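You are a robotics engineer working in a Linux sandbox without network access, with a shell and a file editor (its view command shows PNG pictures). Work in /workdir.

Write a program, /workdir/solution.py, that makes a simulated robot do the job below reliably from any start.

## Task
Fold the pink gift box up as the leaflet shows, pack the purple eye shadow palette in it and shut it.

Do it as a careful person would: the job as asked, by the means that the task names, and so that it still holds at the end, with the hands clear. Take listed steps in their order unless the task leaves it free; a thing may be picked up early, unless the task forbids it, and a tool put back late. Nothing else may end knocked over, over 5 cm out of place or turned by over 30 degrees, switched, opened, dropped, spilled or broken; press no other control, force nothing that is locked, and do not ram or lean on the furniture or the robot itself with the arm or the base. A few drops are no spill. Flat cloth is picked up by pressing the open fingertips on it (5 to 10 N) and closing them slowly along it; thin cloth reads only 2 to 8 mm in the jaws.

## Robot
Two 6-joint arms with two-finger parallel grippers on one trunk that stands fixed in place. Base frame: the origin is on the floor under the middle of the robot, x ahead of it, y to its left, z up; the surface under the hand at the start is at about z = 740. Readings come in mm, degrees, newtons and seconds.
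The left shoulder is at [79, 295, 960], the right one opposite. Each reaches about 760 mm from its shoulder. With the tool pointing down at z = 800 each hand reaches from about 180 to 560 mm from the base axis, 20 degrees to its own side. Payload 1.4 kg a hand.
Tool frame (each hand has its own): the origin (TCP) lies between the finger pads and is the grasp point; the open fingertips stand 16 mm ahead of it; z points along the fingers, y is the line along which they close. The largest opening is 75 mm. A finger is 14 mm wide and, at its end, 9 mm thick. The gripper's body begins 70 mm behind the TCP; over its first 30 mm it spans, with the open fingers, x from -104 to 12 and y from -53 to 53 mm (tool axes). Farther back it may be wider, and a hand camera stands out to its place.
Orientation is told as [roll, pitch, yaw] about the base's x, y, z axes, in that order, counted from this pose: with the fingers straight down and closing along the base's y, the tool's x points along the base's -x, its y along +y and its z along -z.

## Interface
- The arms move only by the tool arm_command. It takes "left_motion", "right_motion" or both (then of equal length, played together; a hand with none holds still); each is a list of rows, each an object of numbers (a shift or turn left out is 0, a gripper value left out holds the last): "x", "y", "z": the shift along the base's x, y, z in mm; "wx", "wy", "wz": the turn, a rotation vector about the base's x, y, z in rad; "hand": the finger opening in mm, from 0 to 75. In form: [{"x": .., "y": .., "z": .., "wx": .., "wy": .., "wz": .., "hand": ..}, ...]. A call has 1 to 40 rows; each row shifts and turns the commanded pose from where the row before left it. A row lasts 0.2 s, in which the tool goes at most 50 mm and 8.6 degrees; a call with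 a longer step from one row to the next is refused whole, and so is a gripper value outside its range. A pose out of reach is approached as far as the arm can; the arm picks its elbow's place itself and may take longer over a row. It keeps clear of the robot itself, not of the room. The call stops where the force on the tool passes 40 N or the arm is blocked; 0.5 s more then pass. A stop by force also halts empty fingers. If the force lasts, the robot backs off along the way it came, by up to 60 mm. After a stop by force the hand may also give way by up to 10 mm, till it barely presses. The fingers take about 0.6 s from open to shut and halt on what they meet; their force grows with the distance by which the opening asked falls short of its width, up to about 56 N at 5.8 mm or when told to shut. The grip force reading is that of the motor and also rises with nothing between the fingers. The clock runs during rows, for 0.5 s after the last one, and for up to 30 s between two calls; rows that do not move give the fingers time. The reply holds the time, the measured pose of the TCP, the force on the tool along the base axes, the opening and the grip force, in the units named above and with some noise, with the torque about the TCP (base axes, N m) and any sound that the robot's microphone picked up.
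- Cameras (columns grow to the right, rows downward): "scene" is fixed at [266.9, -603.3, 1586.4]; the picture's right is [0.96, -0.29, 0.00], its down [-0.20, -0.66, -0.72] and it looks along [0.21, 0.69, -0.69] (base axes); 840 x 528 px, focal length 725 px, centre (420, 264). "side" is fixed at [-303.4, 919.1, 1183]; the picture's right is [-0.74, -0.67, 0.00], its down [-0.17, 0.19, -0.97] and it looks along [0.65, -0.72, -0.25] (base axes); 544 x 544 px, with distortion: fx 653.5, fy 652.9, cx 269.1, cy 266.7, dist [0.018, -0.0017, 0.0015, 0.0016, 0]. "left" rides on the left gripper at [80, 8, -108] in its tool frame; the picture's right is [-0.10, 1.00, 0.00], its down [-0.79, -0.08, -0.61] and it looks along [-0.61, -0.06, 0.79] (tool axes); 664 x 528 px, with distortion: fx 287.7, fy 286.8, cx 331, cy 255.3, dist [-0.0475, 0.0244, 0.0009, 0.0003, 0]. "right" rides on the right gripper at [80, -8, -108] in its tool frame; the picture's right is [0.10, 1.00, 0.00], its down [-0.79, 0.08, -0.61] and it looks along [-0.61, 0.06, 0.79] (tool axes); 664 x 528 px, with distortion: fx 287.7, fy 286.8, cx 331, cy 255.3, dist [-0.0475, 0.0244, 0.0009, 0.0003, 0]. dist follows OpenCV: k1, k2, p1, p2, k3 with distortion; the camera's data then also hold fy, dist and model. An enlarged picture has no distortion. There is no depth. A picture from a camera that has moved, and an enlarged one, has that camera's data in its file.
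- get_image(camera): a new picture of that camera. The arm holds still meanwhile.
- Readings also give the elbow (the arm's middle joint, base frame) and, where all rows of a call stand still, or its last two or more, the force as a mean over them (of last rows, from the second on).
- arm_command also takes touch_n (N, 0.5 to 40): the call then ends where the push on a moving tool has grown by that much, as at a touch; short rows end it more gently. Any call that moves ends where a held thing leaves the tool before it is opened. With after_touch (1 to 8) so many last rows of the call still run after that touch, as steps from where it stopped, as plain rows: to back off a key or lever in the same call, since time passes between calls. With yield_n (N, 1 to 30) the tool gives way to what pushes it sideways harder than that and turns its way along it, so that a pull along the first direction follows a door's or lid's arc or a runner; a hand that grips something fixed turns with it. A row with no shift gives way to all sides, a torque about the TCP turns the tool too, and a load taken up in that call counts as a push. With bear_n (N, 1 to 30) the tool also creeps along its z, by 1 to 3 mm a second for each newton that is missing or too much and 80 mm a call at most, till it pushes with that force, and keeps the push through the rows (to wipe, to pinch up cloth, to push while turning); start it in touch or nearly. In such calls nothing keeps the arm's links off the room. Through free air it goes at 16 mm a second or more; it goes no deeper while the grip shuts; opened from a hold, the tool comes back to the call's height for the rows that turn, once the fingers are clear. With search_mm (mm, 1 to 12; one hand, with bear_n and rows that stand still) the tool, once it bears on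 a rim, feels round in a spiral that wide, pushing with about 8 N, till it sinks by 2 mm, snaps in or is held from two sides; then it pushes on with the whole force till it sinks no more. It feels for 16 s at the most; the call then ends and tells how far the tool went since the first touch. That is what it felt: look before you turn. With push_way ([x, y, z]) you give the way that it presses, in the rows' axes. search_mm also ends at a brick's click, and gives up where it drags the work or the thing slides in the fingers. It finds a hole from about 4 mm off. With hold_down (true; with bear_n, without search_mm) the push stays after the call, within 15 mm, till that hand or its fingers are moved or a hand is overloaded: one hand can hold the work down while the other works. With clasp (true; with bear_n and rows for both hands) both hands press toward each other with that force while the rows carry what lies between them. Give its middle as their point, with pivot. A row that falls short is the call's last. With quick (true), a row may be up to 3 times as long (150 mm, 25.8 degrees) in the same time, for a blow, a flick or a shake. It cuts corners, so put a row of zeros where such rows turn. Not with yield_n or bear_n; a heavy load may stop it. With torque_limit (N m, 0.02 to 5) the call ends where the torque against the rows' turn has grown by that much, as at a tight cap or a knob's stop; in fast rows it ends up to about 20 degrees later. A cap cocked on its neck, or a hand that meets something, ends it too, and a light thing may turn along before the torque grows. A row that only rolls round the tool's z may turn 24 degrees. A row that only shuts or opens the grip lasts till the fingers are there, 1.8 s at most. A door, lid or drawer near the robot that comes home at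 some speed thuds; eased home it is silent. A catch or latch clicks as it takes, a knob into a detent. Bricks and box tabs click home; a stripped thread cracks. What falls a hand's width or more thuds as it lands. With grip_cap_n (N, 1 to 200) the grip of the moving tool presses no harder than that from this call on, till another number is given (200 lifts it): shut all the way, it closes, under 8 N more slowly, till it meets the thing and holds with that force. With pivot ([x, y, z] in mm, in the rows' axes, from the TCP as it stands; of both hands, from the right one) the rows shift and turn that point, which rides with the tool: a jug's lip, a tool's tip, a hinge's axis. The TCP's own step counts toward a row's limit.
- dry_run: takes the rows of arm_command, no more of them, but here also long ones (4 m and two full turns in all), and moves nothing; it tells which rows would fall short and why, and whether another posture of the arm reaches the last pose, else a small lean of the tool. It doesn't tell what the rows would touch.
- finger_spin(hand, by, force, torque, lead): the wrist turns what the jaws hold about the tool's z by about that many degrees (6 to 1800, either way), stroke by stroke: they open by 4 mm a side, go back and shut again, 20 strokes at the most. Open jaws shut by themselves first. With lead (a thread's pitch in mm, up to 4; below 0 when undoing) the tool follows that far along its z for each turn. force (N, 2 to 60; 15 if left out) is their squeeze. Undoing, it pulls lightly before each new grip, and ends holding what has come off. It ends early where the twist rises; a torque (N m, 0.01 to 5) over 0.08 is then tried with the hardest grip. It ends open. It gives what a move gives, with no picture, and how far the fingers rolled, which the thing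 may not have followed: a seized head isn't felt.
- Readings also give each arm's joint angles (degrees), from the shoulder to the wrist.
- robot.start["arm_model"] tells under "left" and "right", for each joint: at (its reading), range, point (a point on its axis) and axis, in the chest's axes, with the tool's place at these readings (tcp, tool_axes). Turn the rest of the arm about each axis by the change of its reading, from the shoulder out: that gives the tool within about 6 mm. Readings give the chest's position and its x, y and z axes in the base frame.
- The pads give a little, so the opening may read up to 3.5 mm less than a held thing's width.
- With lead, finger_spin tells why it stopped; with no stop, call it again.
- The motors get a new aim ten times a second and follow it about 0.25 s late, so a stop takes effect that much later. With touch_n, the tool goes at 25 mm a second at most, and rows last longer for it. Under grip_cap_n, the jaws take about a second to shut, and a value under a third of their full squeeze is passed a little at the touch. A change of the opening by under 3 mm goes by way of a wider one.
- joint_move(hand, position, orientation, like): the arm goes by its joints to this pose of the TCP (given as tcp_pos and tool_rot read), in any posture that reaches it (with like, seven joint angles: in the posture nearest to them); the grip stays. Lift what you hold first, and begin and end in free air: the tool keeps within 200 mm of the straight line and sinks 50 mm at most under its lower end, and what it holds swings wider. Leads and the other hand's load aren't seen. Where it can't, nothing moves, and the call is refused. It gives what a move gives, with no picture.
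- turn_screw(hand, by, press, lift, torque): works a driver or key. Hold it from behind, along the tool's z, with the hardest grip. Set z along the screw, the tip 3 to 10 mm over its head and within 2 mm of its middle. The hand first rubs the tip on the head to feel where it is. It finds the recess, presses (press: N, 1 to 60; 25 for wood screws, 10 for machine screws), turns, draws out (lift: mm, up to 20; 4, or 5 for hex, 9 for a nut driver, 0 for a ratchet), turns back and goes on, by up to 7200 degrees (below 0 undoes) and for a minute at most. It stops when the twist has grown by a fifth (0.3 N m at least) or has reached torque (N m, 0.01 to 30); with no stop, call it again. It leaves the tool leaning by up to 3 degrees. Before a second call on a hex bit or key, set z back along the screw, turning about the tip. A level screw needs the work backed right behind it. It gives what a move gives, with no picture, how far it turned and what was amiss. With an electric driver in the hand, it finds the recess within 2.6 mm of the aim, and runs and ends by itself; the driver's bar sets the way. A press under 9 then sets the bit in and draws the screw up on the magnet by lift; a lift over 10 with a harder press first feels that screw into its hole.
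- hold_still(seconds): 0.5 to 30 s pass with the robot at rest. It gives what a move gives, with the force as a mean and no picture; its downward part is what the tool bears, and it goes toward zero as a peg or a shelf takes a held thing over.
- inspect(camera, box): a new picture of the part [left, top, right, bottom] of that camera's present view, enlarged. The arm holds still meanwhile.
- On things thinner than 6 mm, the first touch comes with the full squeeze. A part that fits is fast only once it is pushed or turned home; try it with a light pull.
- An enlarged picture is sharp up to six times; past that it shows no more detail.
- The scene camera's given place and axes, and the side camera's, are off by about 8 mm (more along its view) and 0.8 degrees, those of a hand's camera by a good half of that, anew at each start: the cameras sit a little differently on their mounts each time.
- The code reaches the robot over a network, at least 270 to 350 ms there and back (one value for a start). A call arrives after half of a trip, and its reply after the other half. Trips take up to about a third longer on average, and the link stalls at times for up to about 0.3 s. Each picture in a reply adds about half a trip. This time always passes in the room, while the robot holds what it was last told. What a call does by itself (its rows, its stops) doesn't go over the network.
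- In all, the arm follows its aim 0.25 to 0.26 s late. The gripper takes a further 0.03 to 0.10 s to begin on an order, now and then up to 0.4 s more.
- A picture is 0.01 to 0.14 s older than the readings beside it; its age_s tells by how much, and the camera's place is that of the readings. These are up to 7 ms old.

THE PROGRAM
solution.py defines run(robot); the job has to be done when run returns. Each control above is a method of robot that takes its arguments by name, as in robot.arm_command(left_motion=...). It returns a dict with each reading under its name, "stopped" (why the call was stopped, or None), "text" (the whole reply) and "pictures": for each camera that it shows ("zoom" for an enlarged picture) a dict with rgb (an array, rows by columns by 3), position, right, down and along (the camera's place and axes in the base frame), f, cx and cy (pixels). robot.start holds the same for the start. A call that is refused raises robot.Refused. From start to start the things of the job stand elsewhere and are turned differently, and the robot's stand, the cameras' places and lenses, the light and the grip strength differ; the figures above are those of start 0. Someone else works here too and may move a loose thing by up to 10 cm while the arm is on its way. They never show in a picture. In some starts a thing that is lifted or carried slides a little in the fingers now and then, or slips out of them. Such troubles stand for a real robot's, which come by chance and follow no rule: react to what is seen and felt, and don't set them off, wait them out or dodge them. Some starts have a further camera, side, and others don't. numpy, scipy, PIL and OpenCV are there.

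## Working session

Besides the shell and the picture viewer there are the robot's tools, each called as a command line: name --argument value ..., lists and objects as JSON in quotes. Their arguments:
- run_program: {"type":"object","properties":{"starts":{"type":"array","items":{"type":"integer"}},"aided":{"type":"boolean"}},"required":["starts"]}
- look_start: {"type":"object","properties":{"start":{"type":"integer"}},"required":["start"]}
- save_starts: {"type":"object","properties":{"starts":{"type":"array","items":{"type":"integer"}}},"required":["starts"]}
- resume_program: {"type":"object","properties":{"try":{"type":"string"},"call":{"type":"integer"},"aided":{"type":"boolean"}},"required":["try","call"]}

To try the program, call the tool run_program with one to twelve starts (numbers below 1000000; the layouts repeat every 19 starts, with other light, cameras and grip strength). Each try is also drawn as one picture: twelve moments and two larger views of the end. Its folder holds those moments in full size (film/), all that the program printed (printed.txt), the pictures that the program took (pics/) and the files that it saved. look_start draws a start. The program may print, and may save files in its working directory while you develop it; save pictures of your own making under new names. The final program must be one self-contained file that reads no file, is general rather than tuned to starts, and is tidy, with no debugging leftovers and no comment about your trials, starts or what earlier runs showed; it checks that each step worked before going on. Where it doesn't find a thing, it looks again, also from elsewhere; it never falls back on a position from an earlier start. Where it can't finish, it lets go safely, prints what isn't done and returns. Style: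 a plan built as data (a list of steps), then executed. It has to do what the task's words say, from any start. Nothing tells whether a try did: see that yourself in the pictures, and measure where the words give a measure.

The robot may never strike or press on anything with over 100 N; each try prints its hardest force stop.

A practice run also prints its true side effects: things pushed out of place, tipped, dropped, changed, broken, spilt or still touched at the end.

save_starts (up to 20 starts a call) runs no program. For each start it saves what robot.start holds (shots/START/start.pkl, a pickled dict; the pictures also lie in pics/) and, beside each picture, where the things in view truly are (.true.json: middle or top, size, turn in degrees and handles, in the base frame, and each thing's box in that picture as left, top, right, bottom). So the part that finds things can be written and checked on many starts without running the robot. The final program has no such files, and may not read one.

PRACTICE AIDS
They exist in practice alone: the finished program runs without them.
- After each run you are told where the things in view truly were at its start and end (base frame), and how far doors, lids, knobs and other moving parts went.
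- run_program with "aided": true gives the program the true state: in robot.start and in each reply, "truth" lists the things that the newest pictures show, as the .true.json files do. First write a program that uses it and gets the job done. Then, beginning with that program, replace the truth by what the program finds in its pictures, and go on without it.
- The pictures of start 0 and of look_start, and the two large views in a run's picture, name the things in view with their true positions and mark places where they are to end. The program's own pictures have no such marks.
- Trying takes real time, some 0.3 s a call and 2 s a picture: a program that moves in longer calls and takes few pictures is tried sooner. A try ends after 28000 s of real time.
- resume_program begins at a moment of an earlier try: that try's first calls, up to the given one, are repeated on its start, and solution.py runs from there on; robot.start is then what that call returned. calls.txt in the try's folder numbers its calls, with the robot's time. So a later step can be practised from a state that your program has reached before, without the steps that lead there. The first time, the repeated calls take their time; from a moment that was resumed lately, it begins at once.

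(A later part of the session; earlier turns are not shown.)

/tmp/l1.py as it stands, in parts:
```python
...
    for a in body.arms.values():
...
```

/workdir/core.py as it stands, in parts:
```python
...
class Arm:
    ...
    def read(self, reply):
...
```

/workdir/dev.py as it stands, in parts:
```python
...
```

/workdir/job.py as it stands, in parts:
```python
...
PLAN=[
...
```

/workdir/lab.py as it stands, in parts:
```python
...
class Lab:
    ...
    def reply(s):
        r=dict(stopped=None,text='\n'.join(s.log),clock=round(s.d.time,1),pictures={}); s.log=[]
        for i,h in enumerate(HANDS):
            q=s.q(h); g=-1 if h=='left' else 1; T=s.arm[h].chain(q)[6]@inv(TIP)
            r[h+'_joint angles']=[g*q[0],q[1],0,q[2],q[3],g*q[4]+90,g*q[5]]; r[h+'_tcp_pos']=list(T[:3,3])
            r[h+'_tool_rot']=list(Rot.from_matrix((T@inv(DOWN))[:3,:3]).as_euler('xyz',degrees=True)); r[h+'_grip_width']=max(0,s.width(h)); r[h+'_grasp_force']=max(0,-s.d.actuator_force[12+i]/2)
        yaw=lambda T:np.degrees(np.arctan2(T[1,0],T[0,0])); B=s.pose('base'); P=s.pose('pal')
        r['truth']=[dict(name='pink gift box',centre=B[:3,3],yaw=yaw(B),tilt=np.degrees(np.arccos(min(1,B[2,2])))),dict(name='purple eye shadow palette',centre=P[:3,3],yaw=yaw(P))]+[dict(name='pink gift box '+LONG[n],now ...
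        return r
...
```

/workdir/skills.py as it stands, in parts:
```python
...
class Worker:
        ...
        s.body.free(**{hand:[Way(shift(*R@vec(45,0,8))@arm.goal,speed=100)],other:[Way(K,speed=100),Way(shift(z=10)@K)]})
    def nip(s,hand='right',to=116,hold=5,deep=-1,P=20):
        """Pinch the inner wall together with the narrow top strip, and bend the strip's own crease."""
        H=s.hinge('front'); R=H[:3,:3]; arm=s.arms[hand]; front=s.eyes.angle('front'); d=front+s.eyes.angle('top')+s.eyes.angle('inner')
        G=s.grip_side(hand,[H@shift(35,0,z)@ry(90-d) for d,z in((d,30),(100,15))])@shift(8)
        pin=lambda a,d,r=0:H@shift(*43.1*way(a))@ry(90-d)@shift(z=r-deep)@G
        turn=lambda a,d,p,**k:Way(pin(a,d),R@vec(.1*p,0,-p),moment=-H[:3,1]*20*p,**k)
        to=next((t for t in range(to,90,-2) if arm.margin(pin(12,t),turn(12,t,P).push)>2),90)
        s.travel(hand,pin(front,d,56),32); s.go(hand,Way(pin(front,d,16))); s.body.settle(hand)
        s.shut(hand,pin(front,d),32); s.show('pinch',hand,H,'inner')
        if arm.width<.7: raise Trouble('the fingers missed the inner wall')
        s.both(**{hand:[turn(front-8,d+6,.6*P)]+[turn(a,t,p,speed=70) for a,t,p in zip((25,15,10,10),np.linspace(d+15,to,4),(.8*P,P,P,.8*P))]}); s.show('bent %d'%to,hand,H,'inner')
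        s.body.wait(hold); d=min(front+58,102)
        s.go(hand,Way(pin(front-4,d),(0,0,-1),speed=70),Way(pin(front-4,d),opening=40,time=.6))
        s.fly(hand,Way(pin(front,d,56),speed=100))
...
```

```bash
t=t.replace("def close(s,hand,back,lid,flap,r=72,lean=28,tuck=107,step=False","def close(s,hand='left',r=72,lean=28,tuck=107,step=True").replace("; rb=s.body.robot\n","; rb=s.body.robot; back,lid,flap=map(s.eyes.angle,names[:3])\n").replace("if s.verbose: print(rb.calls","print(rb.calls")
t+='''    def repose(s,goal):
        """Pinch a standing side and slide the box toward a pose, as far as one wrist can."""
        now=s.eyes.box; turn=wrap(goal[2]-now[2]); a,b=(apply(flat(p),MIDDLE) for p in(now,goal)); best=(0,)
        moves=[shift(*a+u*(b-a))@rz(u*turn)@shift(*-a) for u in np.linspace(0,1,21)]
        for name in('sideL','sideR'):
            rest=s.eyes.angle(name)
            if rest<50: continue
            for hand,arm in s.arms.items():
                for g in(90,-90):
                    G=s.hinge(name)@ry(90-rest)@shift(z=24)@rz(g)@DOWN; path=[]
                    if arm.margin(G@shift(z=-40))<4: continue
                    for T in(shift(z=3)@M@G for M in moves):
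                        if min(arm.margin(T),arm.margin(T@shift(z=-40)))<4 or path and abs(arm.solve(T)[5]-arm.solve(path[-1])[5])>60: break
                        path.append(T)
                    score=len(path)+min(map(arm.margin,path),default=0)/100
                    if score>best[0]: best=score,hand,G,path
        if best[0]<3: raise Trouble('no hand can move the box')
        _,hand,G,path=best
        s.travel(hand,G@shift(z=-35),40); s.shut(hand,G,40)
        if s.arms[hand].width<.7: raise Trouble('the fingers missed the side')
        T=shift(z=-3)@path[-1]
        s.both(**{hand:[Way(T,speed=100) for T in path]}); s.body.settle(hand,2)
        s.go(hand,Way(T,time=.4),Way(T,opening=40,time=.6)); s.fly(hand,Way(T@shift(z=-40),speed=100))
        M=moves[len(path)-1]@flat(now); s.eyes.box=vec(M[0,3],M[1,3],heading(M[:2,0]))
    def palette_grips(s,place):
        """Ways for the right hand to hold a palette that lies so, the most upright first."""
        arm=s.arms['right']; P=flat(place)@shift(z=-3.5)
        for lean in(0,10,20,30):
            for g in(0,180):
                G=rz(g)@shift(z=4+lean/8)@ry(-lean)@DOWN
                if min(arm.margin(shift(z=z)@P@G) for z in(0,50))>4: yield lean,G
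    def carry(s,goal,floor=0,opening=66):
        """Pick the palette up across its width and lay it down elsewhere."""
        hand='right'; arm=s.arms[hand]; src=flat(s.eyes.palette)@shift(z=-3.5)
        pairs=[(G,flat(goal)@shift(z=floor-3.5)@rz(k)) for _,G in s.palette_grips(s.eyes.palette) for k in(0,180)]
        G,dst=next(((G,D) for G,D in pairs if min(arm.margin(shift(z=z)@D@G) for z in(0,60))>3),(None,None))
        if G is None: raise Trouble('the palette is out of reach')
        s.travel(hand,shift(z=35)@src@G,75); s.body.settle(hand); s.both(cap=25,**{hand:[Way(src@G),Way(src@G,opening=0,time=1)]}); s.show('grip',hand,src)
        if not 48<arm.width<58: raise Trouble('the fingers missed the palette')
        s.travel(hand,shift(z=55)@dst@G); s.body.settle(hand); s.go(hand,Way(dst@G,speed=40),Way(dst@G,opening=opening,time=.8),cap=200)
        s.fly(hand,Way(shift(z=60)@dst@G,speed=80)); s.eyes.palette=goal
'''
open('/workdir/skills.py','a').write(t)
E
cat > job.py <<'E'
from skills import *
from collections import namedtuple
SIDES,FRONT_EARS,BACK_EARS,LID=vec(382,113,45),vec(342,48,15),vec(370,108,-13),vec(383,52,-10)
PALETTE=vec(48,27)
def corners(place,half): return apply(flat(place),[(x*half[0],y*half[1],0) for x,y in((1,1),(1,0),(1,-1),(0,-1),(-1,-1),(-1,0),(-1,1),(0,1))])
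def clearance(place):
    """How far a palette that lies so stays from all the places that the blank will cover."""
    P=corners(place,PALETTE); out=[np.linalg.norm(P[:,:2]-CENTRE,axis=1).min()-205]
    for p in(FRONT_EARS,BACK_EARS,LID):
        Q=np.abs(apply(inv(flat(p)),P)[:,:2]-(0,43))-(82,194); out.append(np.where(Q.max(1)>0,np.linalg.norm(np.maximum(Q,0),axis=1),Q.max(1)).min())
    return min(out)
class Job(Worker):
    surveyed=False; first=None
    def find(s):
        s.rest(); s.eyes.find_blank()
    def centred(s): return s.eyes.box is not None and np.linalg.norm(apply(flat(s.eyes.box),MIDDLE)[:2]-CENTRE)<30
    def learn(s):
        misses=s.survey(); s.show('cal',len(misses),misses.max().round(1),s.eyes.box)
        s.surveyed=len(misses)>=13 and misses.max()<8
    def palette_clear(s):
        p=s.eyes.palette
        return p is not None and clearance(p)>20 and any(lean<=10 for lean,_ in s.palette_grips(p))
    def park_palette(s):
        options=[]
        for x in range(330,560,15):
            for y in range(-260,-30,15):
                for yaw in range(0,180,20):
                    p=vec(x,y,yaw); room=min(clearance(p),s.eyes.room(p))
                    if room>0: options.append((min(room,35)-np.linalg.norm((p-s.eyes.palette)[:2])/50,p))
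        for _,p in sorted(options,key=lambda o:-o[0]):
            if not any(lean<=10 for lean,_ in s.palette_grips(p)): continue
            P=flat(p)@shift(z=-3.5)
            if any(min(s.arms['right'].margin(shift(z=z)@P@rz(k)@G) for z in(0,60))>3 for _,G in s.palette_grips(s.eyes.palette) for k in(0,180)):
                s.show('park',p,_); return s.carry(p)
        raise Trouble('there is no free place for the palette')
    def far_side(s):
        if s.first is None: s.first=max(('sideL','sideR'),key=lambda n:s.hinge(n)[0,3])
        return s.first
    def at(s,p): return np.linalg.norm((s.eyes.box-p)[:2])<18 and abs(wrap(s.eyes.box[2]-p[2]))<6
    def curl(s): return s.eyes.angle('top')+s.eyes.angle('inner')
    def lock(s):
        s.reroll()
        if not s.body.clicks: s.crest()
    def pack(s): s.carry(s.eyes.box,floor=CARD)
    def packed(s): return np.linalg.norm((s.eyes.palette-s.eyes.box)[:2])<30
Step=namedtuple('Step','what act done tries place moves',defaults=(None,()))
def bent(name,least): return lambda j:j.eyes.angle(name)>=least
def folding(what,name,to,least,place): return Step(what,lambda j:j.fold(name,to),bent(name,least),8,place,(name,))
def turning(what,name,to,least,place): return Step(what,lambda j:j.ear(name,to),bent(name,least),3,place,(name,))
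FRONT=('front','top','inner')
PLAN=[
    Step('find the blank',lambda j:None,lambda j:j.eyes.box is not None,3),
    Step('slide the blank to the middle',Job.drag,Job.centred,5),
    Step('measure the arms',Job.learn,lambda j:j.surveyed,3),
    Step('put the palette aside',Job.park_palette,Job.palette_clear,4),
    Step('fold the first side up',lambda j:j.fold(j.far_side(),146),lambda j:j.eyes.angle(j.far_side())>=80,8,None,('sideL','sideR')),
    folding('fold the left side up','sideL',146,80,SIDES),
    folding('fold the right side up','sideR',146,80,SIDES),
    turning('turn the left front ear in','fearL',135,70,FRONT_EARS),
    turning('turn the right front ear in','fearR',135,70,FRONT_EARS),
    turning('turn the left back ear in','bearL',156,85,BACK_EARS),
    turning('turn the right back ear in','bearR',156,85,BACK_EARS),
    Step('lift the inner wall',Job.lift_inner,lambda j:j.curl()>=11 or j.eyes.angle('front')>25,5,BACK_EARS,FRONT),
    Step('raise the front wall',Job.shovel,bent('front',28),3,BACK_EARS,FRONT),
    Step('crease the top of the front wall',Job.nip,lambda j:j.curl()>=52,3,LID,FRONT),
    Step('roll the inner wall over the ears',Job.roll,lambda j:j.curl()>=120 and j.eyes.angle('front')>80,3,LID,FRONT),
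    Step('click the tabs into their slots',Job.lock,lambda j:j.body.clicks>0,5,LID,FRONT),
    Step('press the front wall home',Job.crest,bent('top',83),2,LID,FRONT),
    folding('crease the left wing','wingL',160,88,LID),
    folding('crease the right wing','wingR',160,88,LID),
    folding('crease the flap','flap',115,58,LID),
    Step('raise the back wall',Job.raise_lid,bent('back',16),2,LID,('back','lid','flap')),
    Step('stand the back wall up',Job.stand_back,bent('back',42),2,None,('back','lid','flap')),
    Step('pack the palette',Job.pack,Job.packed,4),
    Step('shut the lid',Job.close,lambda j:min(j.eyes.angle('back'),j.eyes.angle('lid'))>82,1,None,('back','lid','flap')),
]
def execute(job,plan):
    for step in plan:
        tries=moves=0
        while not step.done(job):
            if tries==step.tries or moves==8: return step
            try:
                if step.place is not None and not job.at(step.place): moves+=1; job.show('move',step.place); job.repose(step.place)
                else: tries+=1; job.show('step',step.what); step.act(job)
            except (Trouble,job.body.robot.Refused) as e:
                job.show('TROUBLE',e); job.let_go()
            job.look(*step.moves) if job.surveyed else job.find()
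E
cat > dev.py <<'E'
from job import *
np.set_printoptions(suppress=True,precision=1,linewidth=170)
SHORT={'pink gift box':'box','purple eye shadow palette':'pal','left side':'sideL','right side':'sideR','left front ear':'fearL','right front ear':'fearR','left back ear':'bearL','right back ear':'bearR','front wall':'front','wall top':'top','inner wall':'inner','back wall':'back','lid':'lid','lid flap':'flap','left lid wing':'wingL','right lid wing':'wingR','folded lilac t-shirt':'shirt'}
HINGES=[n for n in SHORT.values() if n not in('box','pal','shirt')]
class Spy:
    """wraps the robot and keeps the newest truth"""
    def __init__(s,robot): s._r=robot; s.start=robot.start; s.Refused=robot.Refused; s.T={}; s.clock=0; s.calls=0; s.states={}; s.log={}; s.job=None; s.looks=[]; s.note(robot.start)
    def note(s,r):
        s.clock=r.get('clock',s.clock)
        for t in r.get('truth',[])[::-1]:
            n=SHORT.get(t['name']) or SHORT.get(t['name'].replace('pink gift box ',''))
            if n: s.T[n]=dict(t,at=s.clock)
    def __getattr__(s,n):
        def f(**k):
            r=getattr(s._r,n)(**k); s.note(r); s.calls+=1; s.log[s.calls]=(n,{a:b for a,b in r.items() if a not in('pictures','truth')},{m:t['now'] for m,t in s.T.items() if 'now' in t and t['at']==s.clock})
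            extra=[l[:110] for l in r['text'].split('\n') if l and not l.startswith(('left_','right_','chest','clock')) and 'joints allow' not in l and 'stops so far' not in l and 'held thing' not in l] if n=='arm_command' else 0
            if extra: say('   NOTE',s.calls,extra)
            return r
        return f
    def snap(s):
        j=s.job; s.states[s.calls]=pickle.dumps(({h:j.arms[h].__dict__ for h in HANDS},{k:v for k,v in j.eyes.__dict__.items() if k not in('body','robot','arms','views')},s.T,{k:v for k,v in j.__dict__.items() if k not in('body','eyes','arms')},j.body.clicks))
    def box(s,n='box'): b=s.T[n]; return vec(*b['centre'][:2],b['yaw'])
    def ang(s,*ns): return ' '.join('%s=%s%s'%(n,s.T[n]['now'] if n in s.T else None,'' if n in s.T and s.T[n]['at']==s.clock else '?') for n in ns)
LINES=[]
def say(*a): LINES.append(' '.join(map(str,a))); (ECHO and print(*a))
ECHO=False
def unflat(T): return vec(T[0,3],T[1,3],heading(T[:2,0]))
class Truth(Eyes):
    W=np.eye(4)
    def calibrate(s):
        r=super().calibrate(); s.W=flat(s.box)@inv(flat(s.robot.box())); return r
    def tell(s):
        r=s.robot; s.box=unflat(s.W@flat(r.box())); s.angles={n:r.T[n]['now'] for n in HINGES if n in r.T}
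        if 'pal' in r.T: s.palette=unflat(s.W@flat(r.box('pal')))
    def look(s,*moved):
        before=s.box,dict(s.angles); r=s.robot
        super().look(*moved)
        if s.palette is None or not s.angle('sideL')+s.angle('sideR')>5: r.get_image(camera='right'); r.get_image(camera='scene')
        s.tell(); r.looks.append(dict(call=r.calls,views=[(v.rgb,v.f,v.c,v.R,v.p) for v in s.views],before=before,moved=moved,box=s.box,angles=dict(s.angles),fresh=[n for n in r.T if r.T[n]['at']>=r.clock-2],palette=s.palette,clicks=s.body.clicks))
        say('   LOOK',r.calls,'t=%d'%r.clock,r.box().round(),' '.join('%s=%.0f'%(n,s.angle(n)) for n in moved)); r.snap()
    def room(s,p):
        P=corners(p,PALETTE); y=s.robot.T['shirt']['centre'][1]+143 if 'shirt' in s.robot.T else -400
        return min(P[:,1].min()-y,555-P[:,0].max(),P[:,0].min()-290)
class Dev(Job):
    def show(s,tag,hand=None,H=None,*names):
        r=s.body.robot
        if not(isinstance(hand,str) and hand in HANDS): return say(r.calls,tag,hand,*([H,*names] if H is not None else []))
        a=s.arms[hand]; T=inv(H)@a.pose()
        if tag=='holder': return say('   holder',hand,'low z %.1f'%apply(T,[(x,y,0) for x in(-7,7) for y in(-8,8)])[:,2].min(),'F',a.force().round())
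        say('  ',r.calls,tag,T[:3,3].round(),'tilt %.0f'%np.degrees(np.arcsin(T[0,2])),'F',(H[:3,:3].T@a.force()).round(),'w %.1f g %.0f'%(a.width,s.body.reply[hand+'_grasp_force']),r.ang(*names+(('top','front') if 'inner' in names else ())).replace('fear','f').replace('side','s'))
def session(f,eyes_class=None):
    def run(robot):
        robot=Spy(robot); body=Body(robot); eyes=(eyes_class or Truth)(body); robot.job=job=Dev(body,eyes)
        if robot.start['clock']>0:
            name,call=open('/workdir/resume.txt').read().split(); robot.calls=int(call)
            robot.states={k:v for k,v in pickle.load(open('/workdir/runs/%s/states.pkl'%name,'rb')).items() if k<=robot.calls}
            a,e,T,j,body.clicks=pickle.loads(robot.states[robot.calls]); eyes.__dict__.update(e); job.__dict__.update(j); robot.T={**T,**robot.T}
            for h in HANDS:
                arm=body.arms[h]; q=arm.q.copy(); arm.__dict__.update(a[h])
                if np.abs(q-arm.q).max()>.5: say('replay differs',h,q-arm.q); arm.read(robot.start); arm.resync()
        try: print('RESULT',f(job))
        except Trouble as e: print('TROUBLE',e)
        except Exception:
            import traceback; print(traceback.format_exc()[-600:])
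        finally:
            for n,x in(('states',robot.states),('log',robot.log),('looks',robot.looks)): pickle.dump(x,open(n+'.pkl','wb'))
            open('say.txt','w').write('\n'.join(LINES)+'\n')
    return run
E
sed -i 's/print(rb.calls/s.show(rb.calls/' skills.py; sed -i "s/s.show(rb.calls,tag,\*/s.show(tag,*/" skills.py
cat > solution.py <<'E'
import sys; sys.path.insert(0,'/workdir')
from dev import *
@session
def run(job):
  step=execute(job,PLAN); job.rest(); return step and step.what
E
cat > /tmp/l1.py <<'E'
import sys; sys.path.insert(0,'/workdir')
import dev; from dev import *; from lab import Lab
dev.ECHO=True
class T2(Truth):
    def base(s): return flat(s.box)
    def look(s,*moved): s.tell(); say('   LOOK t=%d'%s.robot.clock,s.robot.box().round(),' '.join('%s=%.0f'%(n,s.angle(n)) for n in moved))
    def find_blank(s,*a): s.tell(); return True
def lab(box,ang={},pal=(440,-57,33),err=0,seed=0):
    sim=Lab(box,ang); sim.place('pal',pal,749); sim.start=sim.reply(); robot=Spy(sim); body=Body(robot); rs=np.random.RandomState(seed)
    for a in body.arms.values():
        a.cal=np.zeros(24); a.cal[12:15]=rs.randn(3)*err; a.resync(); a.lost=False; a.opening=75
    job=Dev(body,T2(body)); job.eyes.tell(); return sim,job
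if __name__=='__main__':
    sim,job=lab((454,136,-83)); print([job.arms[h].margin(REST[h]) for h in HANDS],[(REST[h]@job.arms[h].mount)[:3,2:] .T for h in HANDS])
    execute(job,PLAN[:2]); job.surveyed=True; print(execute(job,PLAN[3:]))
E
time python3 /tmp/l1.py 2>&1 | cut -c1-130 | grep -v '^   [0-9]' | head -90
```

```text
[np.float64(17.281477845372507), np.float64(23.81728686417243)] [array([[   0.2,   -0.9,   -0.5],
       [ 289.4,  409.9, 1045.7]]), array([[   0.2,    0.9,   -0.4],
       [ 281.6, -342. , 1036.9]])]
0 step slide the blank to the middle
8 step slide the blank to the middle
15 step put the palette aside
15 park [ 435. -170.   20.] 32.73778869245149
   LOOK t=50 [320. 141. -84.] 
27 step fold the first side up
   LOOK t=71 [320. 139. -84.] sideL=0 sideR=15
35 step fold the first side up
   LOOK t=94 [321. 159. -84.] sideL=0 sideR=32
43 step fold the first side up
47 TROUBLE the fingers missed the edge
   LOOK t=112 [320. 173. -84.] sideL=0 sideR=46
50 step fold the first side up
   LOOK t=137 [320. 182. -85.] sideL=0 sideR=65
58 step fold the first side up
   LOOK t=162 [320. 190. -85.] sideL=-0 sideR=70
66 step fold the first side up
   LOOK t=186 [321. 191. -86.] sideL=0 sideR=82
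74 move [382. 113.  45.]
   LOOK t=204 [360. 116.   6.] sideL=-0
80 move [382. 113.  45.]
   LOOK t=218 [383. 113.  45.] sideL=0
86 step fold the left side up
   LOOK t=236 [381. 111.  45.] sideL=15
94 step fold the left side up
   LOOK t=256 [393. 125.  46.] sideL=34
102 step fold the left side up
106 TROUBLE the fingers missed the edge
   LOOK t=272 [407. 138.  46.] sideL=46
109 move [382. 113.  45.]
   LOOK t=286 [383. 113.  45.] sideL=46
115 step fold the left side up
   LOOK t=309 [388. 118.  45.] sideL=65
123 step fold the left side up
   LOOK t=331 [389. 120.  45.] sideL=75
131 step fold the left side up
   LOOK t=354 [390. 120.  45.] sideL=83
139 move [342.  48.  15.]
   LOOK t=369 [342.  47.  15.] fearL=-0
145 step turn the left front ear in
   holder left low z 2.2 F [  0.  -1. -14.]
   LOOK t=404 [342.  45.  16.] fearL=78
154 step turn the right front ear in
   holder left low z 2.2 F [  0.  -1. -14.]
   LOOK t=437 [341.  44.  15.] fearR=78
166 move [370. 108. -13.]
   LOOK t=452 [369. 108. -13.] bearL=-0
172 step turn the left back ear in
   holder right low z 2.1 F [  0.   0. -13.]
   LOOK t=486 [369. 107. -14.] bearL=90
181 step turn the right back ear in
   holder right low z 2.1 F [  0.   0. -13.]
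   LOOK t=518 [364. 107. -10.] bearR=88
190 step lift the inner wall
   LOOK t=540 [364. 117.  -8.] front=0 top=-0 inner=13
198 step raise the front wall
   holder left low z 1.9 F [  0.  -0. -21.]
   LOOK t=573 [364. 118.  -8.] front=48 top=-0 inner=14
208 move [383.  52. -10.]
   LOOK t=587 [382.  53. -10.] front=48 top=-0 inner=14
214 step crease the top of the front wall
   NOTE 219 ['HIT rbody-sideR 2.0']
   LOOK t=609 [383.  50. -10.] front=48 top=50 inner=16
223 step roll the inner wall over the ears
   NOTE 234 ['click']
   LOOK t=650 [383.  51. -10.] front=90 top=90 inner=90
241 step click the tabs into their slots
   LOOK t=681 [384.  53.  -9.] front=90 top=90 inner=90
260 step click the tabs into their slots
   LOOK t=711 [385.  55.  -9.] front=90 top=90 inner=90
279 step click the tabs into their slots
   LOOK t=742 [385.  57.  -9.] front=90 top=90 inner=90
298 step click the tabs into their slots
   LOOK t=772 [386.  58.  -9.] front=90 top=90 inner=90
317 step click the tabs into their slots
   LOOK t=802 [387.  60.  -9.] front=90 top=90 inner=90
Step(what='click the tabs into their slots', act=<function Job.lock at 0x7fddef659440>, done=<function <lambda> at 0x7fddef65a8e0>
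real	5m52.028s
user	5m47.121s
sys	0m0.318s
```

```bash
cd /workdir; sed -i "s/to=116,hold=5/to=112,hold=5/" skills.py; python3 - <<'E'
s=open('/workdir/lab.py').read()
s=s.replace("pictures={}); s.log=[]","pictures={},heard='click' if 'click' in s.log else None); s.log=[]")
open('/workdir/lab.py','w').write(s)
E
```

```text
(no output)
```

run_program --starts '[1,5,10,14]' --aided true

```text
start 1: the program ran to its end; ended at 251 s after 125 calls; force stops 0; side effects: none; picture: runs/043_start1/film.png
truly, at the start (base frame, mm): pink gift box middle [472.0, 84.0, 741.0], turned -2.0 degrees; purple eye shadow palette middle [620.0, -92.0, 749.0], turned -170.0 degrees; pink gift box inside top [472.0, 85.0, 743.0], turned -2.0 degrees; pink gift box left back ear middle [378.0, 165.0, 741.0], turned to 0.0 degrees (shut 90.0, open 0.0); pink gift box left side middle [374.0, 88.0, 741.0], turned to -0.0 degrees (shut 90.0, open 0.0); pink gift box left lid wing middle [391.0, 241.0, 741.0], turned to 0.0 degrees (shut 90.0, open 0.0); pink gift box left front ear middle [371.0, 7.0, 741.0], turned to -0.0 degrees (shut 90.0, open 0.0); pink gift box inner wall middle [467.0, -44.0, 741.0], turned to 0.0 degrees (shut 90.0, open 0.0); pink gift box back wall middle [475.0, 162.0, 741.0], turned to -0.0 degrees (shut 90.0, open 0.0); pink gift box wall top middle [468.0, -20.0, 741.0], turned to -0.0 degrees (shut 90.0, open 0.0); pink gift box lid middle [478.0, 235.0, 741.0], turned to -0.0 degrees (shut 90.0, open 0.0); pink gift box front wall middle [469.0, 5.0, 741.0], turned to -0.0 degrees (shut 90.0, open 0.0); pink gift box lid flap middle [481.0, 303.0, 741.0], turned to 0.0 degrees (shut 90.0, open 0.0); folded lilac t-shirt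 middle [519.0, -334.0, 769.0], turned -89.0 degrees; folded lilac t-shirt middle [536.0, -329.0, 749.0], turned -91.0 degrees; pink gift box right back ear middle [573.0, 157.0, 741.0], turned to 0.0 degrees (shut 90.0, open 0.0)
truly, at the end (base frame, mm): pink gift box middle [360.0, 87.0, 742.0], turned 4.0 degrees; purple eye shadow palette middle [499.0, -105.0, 749.0], turned -100.0 degrees; pink gift box inside top [359.0, 89.0, 743.0], turned 4.0 degrees; pink gift box lid flap middle [346.0, 307.0, 742.0], turned to -0.0 degrees (shut 90.0, open 0.0); pink gift box lid middle [350.0, 238.0, 742.0], turned to 0.1 degrees (shut 90.0, open 0.0); pink gift box left lid wing middle [263.0, 235.0, 742.0], turned to 0.2 degrees (shut 90.0, open 0.0); pink gift box right lid wing middle [437.0, 246.0, 742.0], turned to 0.2 degrees (shut 90.0, open 0.0); pink gift box back wall middle [355.0, 166.0, 742.0], turned to -0.0 degrees (shut 90.0, open 0.0); pink gift box left back ear middle [257.0, 159.0, 742.0], turned to 0.2 degrees (shut 90.0, open 0.0); pink gift box right back ear middle [452.0, 171.0, 742.0], turned to 0.4 degrees (shut 90.0, open 0.0); pink gift box inner wall middle [368.0, -40.0, 741.0], turned to 0.0 degrees (shut 90.0, open 0.0); folded lilac t-shirt middle [519.0, -334.0, 769.0], turned -89.0 degrees; pink gift box wall top middle [366.0, -16.0, 741.0], turned to 0.0 degrees (shut 90.0, open 0.0); pink gift box left front ear middle [267.0, 1.0, 742.0], turned to -0.0 degrees (shut 90.0, open 0.0); pink gift box left side middle [262.0, 81.0, 742.0], turned to 0.1 degrees (shut 90.0, open 0.0); folded lilac t-shirt middle [536.0, -329.0, 749.0], turned -91.0 degrees
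truly, parts that move: pink gift box left back ear turns from 90 (shut) to 0 (open) degrees: 0 at the start, 0 to 0.2 on the way, 0.2 at the end; pink gift box left side turns from 90 (shut) to 0 (open) degrees: -0 at the start, -0 to 0.1 on the way, 0.1 at the end; pink gift box left lid wing turns from 90 (shut) to 0 (open) degrees: 0 at the start, 0 to 0.2 on the way, 0.2 at the end; pink gift box left front ear turns from 90 (shut) to 0 (open) degrees: -0 at the start, -0 to -0 on the way, -0 at the end; pink gift box inner wall turns from 90 (shut) to 0 (open) degrees: 0 at the start, 0 to 0 on the way, 0 at the end; pink gift box back wall turns from 90 (shut) to 0 (open) degrees: -0 at the start, -0 to -0 on the way, -0 at the end; pink gift box wall top turns from 90 (shut) to 0 (open) degrees: -0 at the start, -0 to -0 on the way, 0 at the end; pink gift box lid turns from 90 (shut) to 0 (open) degrees: -0 at the start, -0 to 0.2 on the way, 0.1 at the end
RESULT put the palette aside

start 5: the program ran to its end; ended at 179 s after 72 calls; force stops 0; side effects: none; picture: runs/043_start5/film.png
truly, at the start (base frame, mm): pink gift box middle [384.0, 36.0, 741.0], turned 40.0 degrees; purple eye shadow palette middle [224.0, -192.0, 749.0], turned 172.0 degrees; pink gift box inside top [383.0, 37.0, 743.0], turned 40.0 degrees; pink gift box left front ear middle [360.0, -89.0, 741.0], turned to -0.0 degrees (shut 90.0, open 0.0); pink gift box left side middle [309.0, -27.0, 741.0], turned to -0.0 degrees (shut 90.0, open 0.0); pink gift box left back ear middle [259.0, 33.0, 741.0], turned to 0.0 degrees (shut 90.0, open 0.0); pink gift box left lid wing middle [219.0, 98.0, 741.0], turned to 0.0 degrees (shut 90.0, open 0.0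); pink gift box back wall middle [334.0, 96.0, 741.0], turned to -0.0 degrees (shut 90.0, open 0.0); pink gift box lid middle [288.0, 152.0, 741.0], turned to -0.0 degrees (shut 90.0, open 0.0); pink gift box front wall middle [434.0, -24.0, 741.0], turned to -0.0 degrees (shut 90.0, open 0.0); pink gift box wall top middle [450.0, -44.0, 741.0], turned to -0.0 degrees (shut 90.0, open 0.0); pink gift box inner wall middle [466.0, -62.0, 741.0], turned to 0.0 degrees (shut 90.0, open 0.0); pink gift box lid flap middle [244.0, 205.0, 741.0], turned to 0.0 degrees (shut 90.0, open 0.0); pink gift box right back ear middle [410.0, 158.0, 741.0], turned to 0.0 degrees (shut 90.0, open 0.0); pink gift box right lid wing middle [353.0, 210.0, 741.0], turned to 0.0 degrees (shut 90.0, open 0.0); pink gift box right side middle [460.0, 99.0, 741.0], turned to -0.0 degrees (shut 90.0, open 0.0)
truly, at the end (base frame, mm): pink gift box middle [376.0, 103.0, 742.0], turned 38.0 degrees; purple eye shadow palette middle [224.0, -192.0, 749.0], turned 172.0 degrees; pink gift box inside top [375.0, 104.0, 743.0], turned 38.0 degrees; pink gift box right lid wing middle [350.0, 278.0, 742.0], turned to 0.3 degrees (shut 90.0, open 0.0); pink gift box lid flap middle [241.0, 276.0, 742.0], turned to -0.0 degrees (shut 90.0, open 0.0); pink gift box lid middle [283.0, 222.0, 742.0], turned to 0.0 degrees (shut 90.0, open 0.0); pink gift box right back ear middle [406.0, 224.0, 742.0], turned to 0.2 degrees (shut 90.0, open 0.0); pink gift box back wall middle [328.0, 164.0, 742.0], turned to -0.0 degrees (shut 90.0, open 0.0); pink gift box left lid wing middle [213.0, 170.0, 742.0], turned to 0.2 degrees (shut 90.0, open 0.0); folded lilac t-shirt middle [369.0, -434.0, 769.0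], turned -89.0 degrees; pink gift box right side middle [454.0, 163.0, 742.0], turned to 0.2 degrees (shut 90.0, open 0.0); folded lilac t-shirt middle [386.0, -429.0, 749.0], turned -91.0 degrees; pink gift box left back ear middle [251.0, 103.0, 742.0], turned to 0.2 degrees (shut 90.0, open 0.0); pink gift box left front ear middle [349.0, -21.0, 742.0], turned to -0.0 degrees (shut 90.0, open 0.0); lilac t-shirt middle [448.0, 548.0, 788.0]; white washing basket middle [425.0, 540.0, 785.0], turned 180.0 degrees
truly, parts that move: pink gift box left front ear turns from 90 (shut) to 0 (open) degrees: -0 at the start, -0 to -0 on the way, -0 at the end; pink gift box left side turns from 90 (shut) to 0 (open) degrees: -0 at the start, -0 to 0.2 on the way, 0.2 at the end; pink gift box left back ear turns from 90 (shut) to 0 (open) degrees: 0 at the start, 0 to 0.2 on the way, 0.2 at the end; pink gift box left lid wing turns from 90 (shut) to 0 (open) degrees: 0 at the start, 0 to 0.2 on the way, 0.2 at the end; pink gift box back wall turns from 90 (shut) to 0 (open) degrees: -0 at the start, -0 to 0.1 on the way, -0 at the end; pink gift box lid turns from 90 (shut) to 0 (open) degrees: -0 at the start, -0 to 0.1 on the way, 0 at the end; pink gift box front wall turns from 90 (shut) to 0 (open) degrees: -0 at the start, -0 to -0 on the way, 0 at the end; pink gift box wall top turns from 90 (shut) to 0 (open) degrees: -0 at the start, -0 to -0 on the way, -0 at the end
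RESULT put the palette aside

start 10: the program ran to its end; ended at 1333 s after 460 calls; force stops 6, the hardest at 40 N; side effects: none; picture: runs/043_start10/film.png
truly, at the start (base frame, mm): pink gift box middle [517.0, 168.0, 741.0], turned 160.0 degrees; purple eye shadow palette middle [614.0, -155.0, 749.0], turned -30.0 degrees; pink gift box inside top [517.0, 166.0, 743.0], turned 160.0 degrees; folded lilac t-shirt middle [519.0, -434.0, 769.0], turned -89.0 degrees; folded lilac t-shirt middle [536.0, -429.0, 749.0], turned -91.0 degrees; pink gift box right front ear middle [452.0, 276.0, 741.0], turned to -0.0 degrees (shut 90.0, open 0.0); white washing basket middle [575.0, 540.0, 785.0], turned -180.0 degrees; lilac t-shirt middle [597.0, 548.0, 788.0]; pink gift box right side middle [425.0, 201.0, 741.0], turned to -0.0 degrees (shut 90.0, open 0.0)
truly, at the end (base frame, mm): pink gift box middle [372.0, 53.0, 741.0], turned -13.0 degrees; purple eye shadow palette middle [478.0, -199.0, 749.0], turned 80.0 degrees; pink gift box inside top [373.0, 55.0, 743.0], turned -13.0 degrees; pink gift box left lid wing middle [338.0, 218.0, 764.0], turned to 95.9 degrees (shut 90.0, open 0.0); pink gift box lid flap middle [420.0, 256.0, 767.0], turned to 64.9 degrees (shut 90.0, open 0.0); pink gift box lid middle [407.0, 200.0, 748.0], turned to 0.0 degrees (shut 90.0, open 0.0); pink gift box left back ear middle [333.0, 116.0, 763.0], turned to 91.3 degrees (shut 90.0, open 0.0); pink gift box right lid wing middle [475.0, 186.0, 763.0], turned to 96.3 degrees (shut 90.0, open 0.0); pink gift box wall top middle [360.0, 1.0, 785.0], turned to 90.2 degrees (shut 90.0, open 0.0); pink gift box back wall middle [390.0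, 129.0, 743.0], turned to 3.9 degrees (shut 90.0, open 0.0); pink gift box front wall middle [359.0, -2.0, 763.0], turned to 89.3 degrees (shut 90.0, open 0.0); pink gift box left side middle [297.0, 71.0, 763.0], turned to 89.5 degrees (shut 90.0, open 0.0); pink gift box inner wall middle [361.0, 5.0, 763.0], turned to 88.8 degrees (shut 90.0, open 0.0); pink gift box left front ear middle [312.0, 12.0, 763.0], turned to 89.5 degrees (shut 90.0, open 0.0); pink gift box right front ear middle [408.0, -10.0, 763.0], turned to 89.5 degrees (shut 90.0, open 0.0); pink gift box right back ear middle [436.0, 94.0, 763.0], turned to 88.5 degrees (shut 90.0, open 0.0)
truly, parts that move: pink gift box right front ear turns from 90 (shut) to 0 (open) degrees: -0 at the start, -10.7 to 132.2 on the way, 89.5 at the end; pink gift box right side turns from 90 (shut) to 0 (open) degrees: -0 at the start, -0 to 139.5 on the way, 89.1 at the end; pink gift box right back ear turns from 90 (shut) to 0 (open) degrees: 0 at the start, -10.6 to 151.7 on the way, 88.5 at the end; pink gift box front wall turns from 90 (shut) to 0 (open) degrees: -0 at the start, -1.6 to 90.8 on the way, 89.3 at the end; pink gift box wall top turns from 90 (shut) to 0 (open) degrees: -0 at the start, -0.3 to 100.7 on the way, 90.2 at the end; pink gift box inner wall turns from 90 (shut) to 0 (open) degrees: 0 at the start, -0.4 to 104.8 on the way, 88.8 at the end; pink gift box right lid wing turns from 90 (shut) to 0 (open) degrees: 0 at the start, 0 to 161.9 on the way, 96.3 at the end; pink gift box back wall turns from 90 (shut) to 0 (open) degrees: -0 at the start, -1.7 to 17.4 on the way, 3.9 at the end
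RESULT raise the back wall

start 14: the program ran to its end; ended at 485 s after 205 calls; force stops 0; side effects: none; picture: runs/043_start14/film.png
truly, at the start (base frame, mm): pink gift box middle [420.0, 82.0, 741.0], turned -128.0 degrees; purple eye shadow palette middle [325.0, -142.0, 749.0], turned 160.0 degrees; pink gift box inside top [421.0, 81.0, 743.0], turned -128.0 degrees; pink gift box inner wall middle [319.0, 160.0, 741.0], turned to 0.0 degrees (shut 90.0, open 0.0); pink gift box wall top middle [338.0, 145.0, 741.0], turned to -0.0 degrees (shut 90.0, open 0.0); pink gift box front wall middle [358.0, 130.0, 741.0], turned to -0.0 degrees (shut 90.0, open 0.0); pink gift box right front ear middle [296.0, 54.0, 741.0], turned to -0.0 degrees (shut 90.0, open 0.0); pink gift box left front ear middle [416.0, 209.0, 741.0], turned to -0.0 degrees (shut 90.0, open 0.0); pink gift box right side middle [360.0, 4.0, 741.0], turned to -0.0 degrees (shut 90.0, open 0.0); pink gift box right back ear middle [421.0, -43.0, 741.0], turned to 0.0 degrees (shut 90.0, open 0.0); pink gift box right lid wing middle [488.0, -81.0, 741.0], turned to 0.0 degrees (shut 90.0, open 0.0); pink gift box left side middle [480.0, 160.0, 741.0], turned to -0.0 degrees (shut 90.0, open 0.0); folded lilac t-shirt middle [419.0, -384.0, 769.0], turned -89.0 degrees; pink gift box back wall middle [482.0, 34.0, 741.0], turned to -0.0 degrees (shut 90.0, open 0.0); folded lilac t-shirt middle [436.0, -379.0, 749.0], turned -91.0 degrees; pink gift box left back ear middle [541.0, 112.0, 741.0], turned to 0.0 degrees (shut 90.0, open 0.0)
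truly, at the end (base frame, mm): pink gift box middle [341.0, 42.0, 742.0], turned 13.0 degrees; purple eye shadow palette middle [398.0, -178.0, 749.0], turned 178.0 degrees; pink gift box inside top [341.0, 43.0, 743.0], turned 13.0 degrees; pink gift box lid flap middle [290.0, 256.0, 742.0], turned to 0.0 degrees (shut 90.0, open 0.0); pink gift box lid middle [306.0, 189.0, 742.0], turned to -0.1 degrees (shut 90.0, open 0.0); pink gift box right lid wing middle [390.0, 212.0, 742.0], turned to 0.2 degrees (shut 90.0, open 0.0); pink gift box left front ear middle [281.0, -55.0, 763.0], turned to -0.2 degrees (shut 90.0, open 0.0); pink gift box right back ear middle [401.0, 136.0, 763.0], turned to -0.1 degrees (shut 90.0, open 0.0); pink gift box inner wall middle [371.0, -82.0, 742.0], turned to 0.0 degrees (shut 90.0, open 0.0); pink gift box left lid wing middle [220.0, 171.0, 742.0], turned to 0.2 degrees (shut 90.0, open 0.0); folded lilac t-shirt middle [419.0, -384.0, 769.0], turned -89.0 degrees; pink gift box back wall middle [323.0, 118.0, 742.0], turned to -0.1 degrees (shut 90.0, open 0.0); pink gift box wall top middle [365.0, -59.0, 742.0], turned to 0.0 degrees (shut 90.0, open 0.0); folded lilac t-shirt middle [436.0, -379.0, 749.0], turned -91.0 degrees; pink gift box left back ear middle [244.0, 98.0, 763.0], turned to -0.2 degrees (shut 90.0, open 0.0); pink gift box front wall middle [359.0, -34.0, 742.0], turned to 0.1 degrees (shut 90.0, open 0.0)
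truly, parts that move: pink gift box inner wall turns from 90 (shut) to 0 (open) degrees: 0 at the start, 0 to 0 on the way, 0 at the end; pink gift box wall top turns from 90 (shut) to 0 (open) degrees: -0 at the start, -0 to -0 on the way, 0 at the end; pink gift box front wall turns from 90 (shut) to 0 (open) degrees: -0 at the start, -0 to 0.5 on the way, 0.1 at the end; pink gift box right front ear turns from 90 (shut) to 0 (open) degrees: -0 at the start, -7.5 to 0.4 on the way, -0.1 at the end; pink gift box left front ear turns from 90 (shut) to 0 (open) degrees: -0 at the start, -7.2 to -0 on the way, -0.2 at the end; pink gift box right side turns from 90 (shut) to 0 (open) degrees: -0 at the start, -0 to 138 on the way, 81.4 at the end; pink gift box right back ear turns from 90 (shut) to 0 (open) degrees: 0 at the start, -7.4 to 0.4 on the way, -0.1 at the end; pink gift box right lid wing turns from 90 (shut) to 0 (open) degrees: 0 at the start, 0 to 0.2 on the way, 0.2 at the end
RESULT turn the left front ear in
```

```bash
cd /workdir; cut -c1-140 runs/043_start10/say.txt
```

```text
0 step find the blank
3 step slide the blank to the middle
   7 press [-0. 77.  2.] tilt -12 F [-0.  0. -9.] w 0.0 g 46 
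   8 dragged [127. 119.   6.] tilt -14 F [ 4.  1. -9.] w 0.0 g 46 
12 step measure the arms
50 cal 18 2.1 [404.1 170.8 156.6]
   LOOK 56 t=122 [407. 172. 157.] 
56 step put the palette aside
56 park [ 480. -200.   80.] 32.28893042441413
   58 grip [ 0. -0.  6.] tilt 30 F [-0. -0. -0.] w 53.1 g 23 
   LOOK 69 t=153 [407. 172. 157.] 
69 step fold the first side up
   73 shut [20.  1.  6.] tilt -1 F [ -2.  -0. -24.] w 56.2 g 10 sL=1.0
   74 roll [18.  3. 21.] tilt 25 F [ -2.  -0. -21.] w 53.0 g 10 sL=36.0
   LOOK 81 t=184 [408. 171. 157.] sideL=13 sideR=0
81 step fold the first side up
   85 shut [19.  2.  6.] tilt -1 F [ -2.  -0. -24.] w 55.1 g 12 sL=14.5
   NOTE 86 ['stopped in row 17 (left hand): the arm was blocked (hand on something outside); the commanded pose is now the ']
   86 roll [ 2. -1. 28.] tilt 53 F [0. 0. 0.] w 27.6 g 4 sL=75.9
   LOOK 91 t=215 [396. 175. 157.] sideL=38 sideR=1
91 step fold the first side up
   NOTE 95 ['stopped in row 7 (left hand): the force on the tool passed its limit at 40 N (the readings are from after the ']
   96 shut [-7. -0.  5.] tilt -5 F [ -1.  -0. -25.] w 14.1 g 15 sL=85.8
96 TROUBLE the fingers missed the edge
   LOOK 101 t=250 [378. 182. 158.] sideL=48 sideR=1
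101 step fold the first side up
   104 over [-19.   3.  13.] tilt 22 F [ -2.   0. -18.] w 27.2 g 10 sL=137.3
   LOOK 111 t=288 [379. 182. 158.] sideL=82 sideR=1
111 move [382. 113.  45.]
   LOOK 120 t=313 [384. 115.  44.] sideR=1
120 step fold the right side up
   124 shut [13. -3.  5.] tilt -2 F [ -2.  -0. -24.] w 63.7 g 13 sR=0.8
   125 roll [10. -4. 19.] tilt 21 F [ -2.  -0. -19.] w 59.9 g 9 sR=36.7
   LOOK 130 t=336 [385. 116.  44.] sideR=14
130 step fold the right side up
   134 shut [13. -2.  5.] tilt -2 F [ -2.  -1. -24.] w 63.6 g 10 sR=13.6
   135 roll [-2. -3. 27.] tilt 45 F [ -4.   0. -17.] w 37.7 g 5 sR=92.6
   LOOK 140 t=361 [386. 116.  44.] sideR=50
140 step fold the right side up
   143 over [-24.  -1.  13.] tilt 20 F [ -2.  -1. -18.] w 27.3 g 8 sR=138.4
   LOOK 150 t=394 [387. 116.  44.] sideR=82
150 move [342.  48.  15.]
   LOOK 158 t=415 [345.  47.  15.] fearL=-0
158 step turn the left front ear in
   161 pinch [-80. -96.  19.] tilt 3 F [-0. -0.  1.] w 1.9 g 60 fL=0.4 sL=86.7
   162 bent [-52. -23.  19.] tilt 2 F [ 0. -0.  0.] w 1.9 g 59 fL=133.0 sL=89.0
   holder left low z 4.2 F [  0.  -1. -15.]
   LOOK 169 t=462 [336.  46.  17.] fearL=78
169 step turn the right front ear in
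   173 pinch [ 78. -95.  18.] tilt -4 F [ 0. -0. -1.] w 2.0 g 60 fR=1.1 sR=85.9
   174 bent [ 47. -25.  19.] tilt -3 F [-0. -0.  2.] w 2.0 g 60 fR=132.2 sR=87.6
   holder left low z 4.0 F [  0.  -1. -15.]
   LOOK 181 t=505 [335.  46.  16.] fearR=78
181 move [370. 108. -13.]
   LOOK 189 t=526 [370. 106. -14.] bearL=-0
189 step turn the left back ear in
   192 pinch [-80.  96.  20.] tilt 3 F [ 0. -1. -2.] w 1.8 g 60 bearL=2.7 sL=87.7
   193 bent [-65.  14.  21.] tilt 2 F [0. 0. 2.] w 1.8 g 60 bearL=155.8 sL=88.1
   holder right low z 5.0 F [ -0.   1. -13.]
   LOOK 200 t=572 [363. 108. -14.] bearL=93
200 step turn the right back ear in
   203 pinch [ 76. 106.  19.] tilt -3 F [-0. -0.  1.] w 1.7 g 60 bearR=1.5 sR=86.3
   204 bent [55.  8. 22.] tilt -3 F [ 0. -1. -1.] w 1.3 g 61 bearR=151.7 sR=86.1
   holder right low z 4.8 F [  0.   0. -13.]
   LOOK 211 t=616 [363. 107. -14.] bearR=90
211 step lift the inner wall
   215 shut [17.  3.  5.] tilt -2 F [ -2.   0. -23.] w 59.1 g 13 inner=-0.4 top=0.8 front=-0.1
   216 roll [13.  3. 22.] tilt 27 F [ -4.   1. -17.] w 51.5 g 9 inner=25.9 top=16.0 front=-0.1
   LOOK 221 t=643 [370. 111. -16.] front=-0 top=2 inner=7
221 step lift the inner wall
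   225 shut [16.  3.  5.] tilt -2 F [ -2.   0. -24.] w 60.9 g 11 inner=7.3 top=1.6 front=-0.1
   226 roll [13.  3. 22.] tilt 27 F [ -4.   1. -17.] w 48.9 g 8 inner=38.1 top=13.3 front=-0.1
   LOOK 231 t=670 [378. 113. -19.] front=-0 top=3 inner=14
231 move [370. 108. -13.]
   LOOK 240 t=692 [372. 106. -14.] front=0 top=3 inner=14
240 step raise the front wall
   holder left low z 5.4 F [  0.  -1. -22.]
   247 up [-28.   2. 106.] tilt -55 F [-2.  0. -0.] w 54.1 g 0 inner=21.7 fL=88.5 fR=88.5 top=7.6 front=86.1
   LOOK 254 t=736 [372. 106. -14.] front=48 top=4 inner=16
254 move [383.  52. -10.]
   LOOK 263 t=757 [384.  51. -11.] front=48 top=4 inner=16
263 step crease the top of the front wall
   269 pinch [23. -8. 35.] tilt -24 F [ 1. -0. -1.] w 2.2 g 60 inner=1.0 top=11.5 front=53.8
   270 bent 112 [47. -8. 11.] tilt 23 F [  2.  -0. -16.] w 2.3 g 60 inner=2.1 top=100.7 front=25.3
   LOOK 276 t=790 [383.  50. -11.] front=38 top=58 inner=5
276 step roll the inner wall over the ears
   280 curl [-11.  -2.  44.] tilt -53 F [-4. -0. -1.] w 40.4 g 1 inner=10.0 fL=100.7 fR=99.9 sL=76.7 sR=77.2 top=61.0 front=84.8
   281 curl [-16.  -0.  40.] tilt -17 F [  1.  -0. -12.] w 33.8 g 2 inner=21.9 fL=94.8 fR=107.6 sL=87.7 sR=89.2 top=77.4 front=90.8
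   284 curl [-8. -1.  4.] tilt 0 F [ 0. -0. -4.] w 30.1 g 2 inner=53.5 fL=89.5 fR=89.5 sL=90.1 sR=90.7 top=97.7 front=88.4
   NOTE 289 ['heard: click, click']
   290 clinch [-5.  1.  7.] tilt -0 F [ 0. -0. -0.] w 12.6 g 0 inner=97.2 top=81.8 front=89.4
   LOOK 296 t=842 [383.  50. -11.] front=89 top=82 inner=97
296 step press the front wall home
   301 press [-10.   2.  47.] tilt -1 F [ -0.  -0. -24.] w 0.3 g 42 inner=89.0 top=90.1 front=89.6
   LOOK 306 t=865 [383.  50. -11.] front=89 top=90 inner=89
306 step crease the left wing
   NOTE 309 ['stopped in row 7 (left hand): the force on the tool passed its limit at 40 N (the readings are from after the ']
   310 shut [0. 0. 3.] tilt -3 F [ -2.   1. -26.] w 60.3 g 14 wingL=0.6
   311 roll [ 0.  0. 14.] tilt 17 F [ -0.   0. -23.] w 56.8 g 13 wingL=36.2
   LOOK 316 t=899 [383.  49. -11.] wingL=13
316 step crease the left wing
   320 shut [ 2. -1.  4.] tilt -2 F [ -2.   2. -29.] w 61.1 g 14 wingL=14.2
   321 roll [-9. -1. 21.] tilt 35 F [ -1.   1. -20.] w 34.0 g 0 wingL=103.1
   LOOK 326 t=929 [381.  49. -11.] wingL=58
326 step crease the left wing
   NOTE 329 ['stopped in row 1 (left hand): the force on the tool passed its limit at 40 N (the readings are from after the ']
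329 TROUBLE a move was stopped
   LOOK 334 t=953 [381.  48. -11.] wingL=58
334 step crease the left wing
   NOTE 337 ['stopped in row 1 (left hand): the force on the tool passed its limit at 40 N (the readings are from after the ']
337 TROUBLE a move was stopped
   LOOK 342 t=977 [381.  48. -11.] wingL=58
342 step crease the left wing
   NOTE 345 ['stopped in row 1 (left hand): the force on the tool passed its limit at 40 N (the readings are from after the ']
345 TROUBLE a move was stopped
   LOOK 350 t=1001 [382.  47. -12.] wingL=58
350 step crease the left wing
   NOTE 353 ['stopped in row 2 (left hand): the force on the tool passed its limit at 40 N (the readings are from after the ']
353 TROUBLE a move was stopped
   LOOK 358 t=1024 [382.  46. -12.] wingL=58
358 step crease the left wing
   361 over [-31.   0.  10.] tilt 21 F [ -1.   0. -21.] w 18.4 g 0 wingL=161.5
   LOOK 368 t=1064 [382.  47. -12.] wingL=96
368 step crease the right wing
   372 shut [11.  1.  5.] tilt -1 F [ -2.  -0. -24.] w 58.9 g 15 wingR=1.5
   373 roll [10.  3. 17.] tilt 19 F [ -1.  -0. -21.] w 55.2 g 14 wingR=36.5
   LOOK 378 t=1092 [384.  46. -12.] wingR=13
378 step crease the right wing
   382 shut [12.  1.  6.] tilt -1 F [ -2.  -0. -24.] w 57.4 g 12 wingR=14.7
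   NOTE 383 ['stopped in row 16 (left hand): the arm was blocked; the commanded pose is now the measured one']
   383 roll [-3.  0. 22.] tilt 40 F [0. 0. 0.] w 21.0 g 1 wingR=49.9
   LOOK 388 t=1123 [367.  46.  -8.] wingR=40
388 move [383.  52. -10.]
   LOOK 397 t=1145 [385.  51. -11.] wingR=40
397 step crease the right wing
   401 shut [-7. -0.  5.] tilt -3 F [ -1.  -0. -24.] w 29.0 g 14 wingR=87.9
401 TROUBLE the fingers missed the edge
   LOOK 406 t=1175 [377.  53. -11.] wingR=54
406 step crease the right wing
   409 over [-29.   1.  11.] tilt 21 F [ -1.  -0. -19.] w 19.3 g 0 wingR=161.9
   LOOK 416 t=1212 [377.  53. -11.] wingR=96
416 step crease the flap
   420 shut [ 3. -2.  5.] tilt -2 F [ -2.  -0. -25.] w 63.5 g 9 flap=1.0
   421 roll [ 0. -1. 15.] tilt 16 F [ -1.  -1. -20.] w 59.5 g 13 flap=36.9
   LOOK 426 t=1236 [377.  53. -11.] flap=14
426 step crease the flap
   430 shut [ 3. -0.  5.] tilt -2 F [ -2.  -0. -26.] w 64.3 g 12 flap=13.5
   431 roll [-18.   1.  15.] tilt 31 F [ -1.  -0. -17.] w 23.4 g 0 flap=124.6
   LOOK 436 t=1261 [376.  52. -11.] flap=74
436 step raise the back wall
   438 pinch [150.   3.  12.] tilt -16 F [-0. -0. -0.] w 2.2 g 60 back=-0.0 lid=-0.0 flap=74.2 bearL=91.4 bearR=88.6
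   441 up [135.   4.  67.] tilt 3 F [-1. -0.  4.] w 2.2 g 60 back=15.2 lid=10.9 flap=66.4 bearL=91.4 bearR=88.6
   444 free [146.   2.  78.] tilt -4 F [ 0. -0.  2.] w 40.0 g 0 back=2.1? lid=0.1 flap=70.2 bearL=91.3 bearR=88.6
   LOOK 448 t=1296 [374.  53. -12.] back=2 lid=0 flap=70
448 step raise the back wall
   450 pinch [150.   3.  11.] tilt -20 F [-0. -0. -0.] w 2.1 g 60 back=1.8 lid=-0.2 flap=68.6 bearL=91.3 bearR=88.6
   453 up [135.   4.  67.] tilt -2 F [-0. -0.  3.] w 2.1 g 60 back=17.4 lid=10.6 flap=60.3 bearL=91.3 bearR=88.5
   456 free [150.   2.  78.] tilt -8 F [ 0. -0.  2.] w 40.0 g 0 back=4.4? lid=0.0 flap=64.9 bearL=91.3 bearR=88.5
   LOOK 460 t=1331 [372.  53. -13.] back=4 lid=0 flap=65
```

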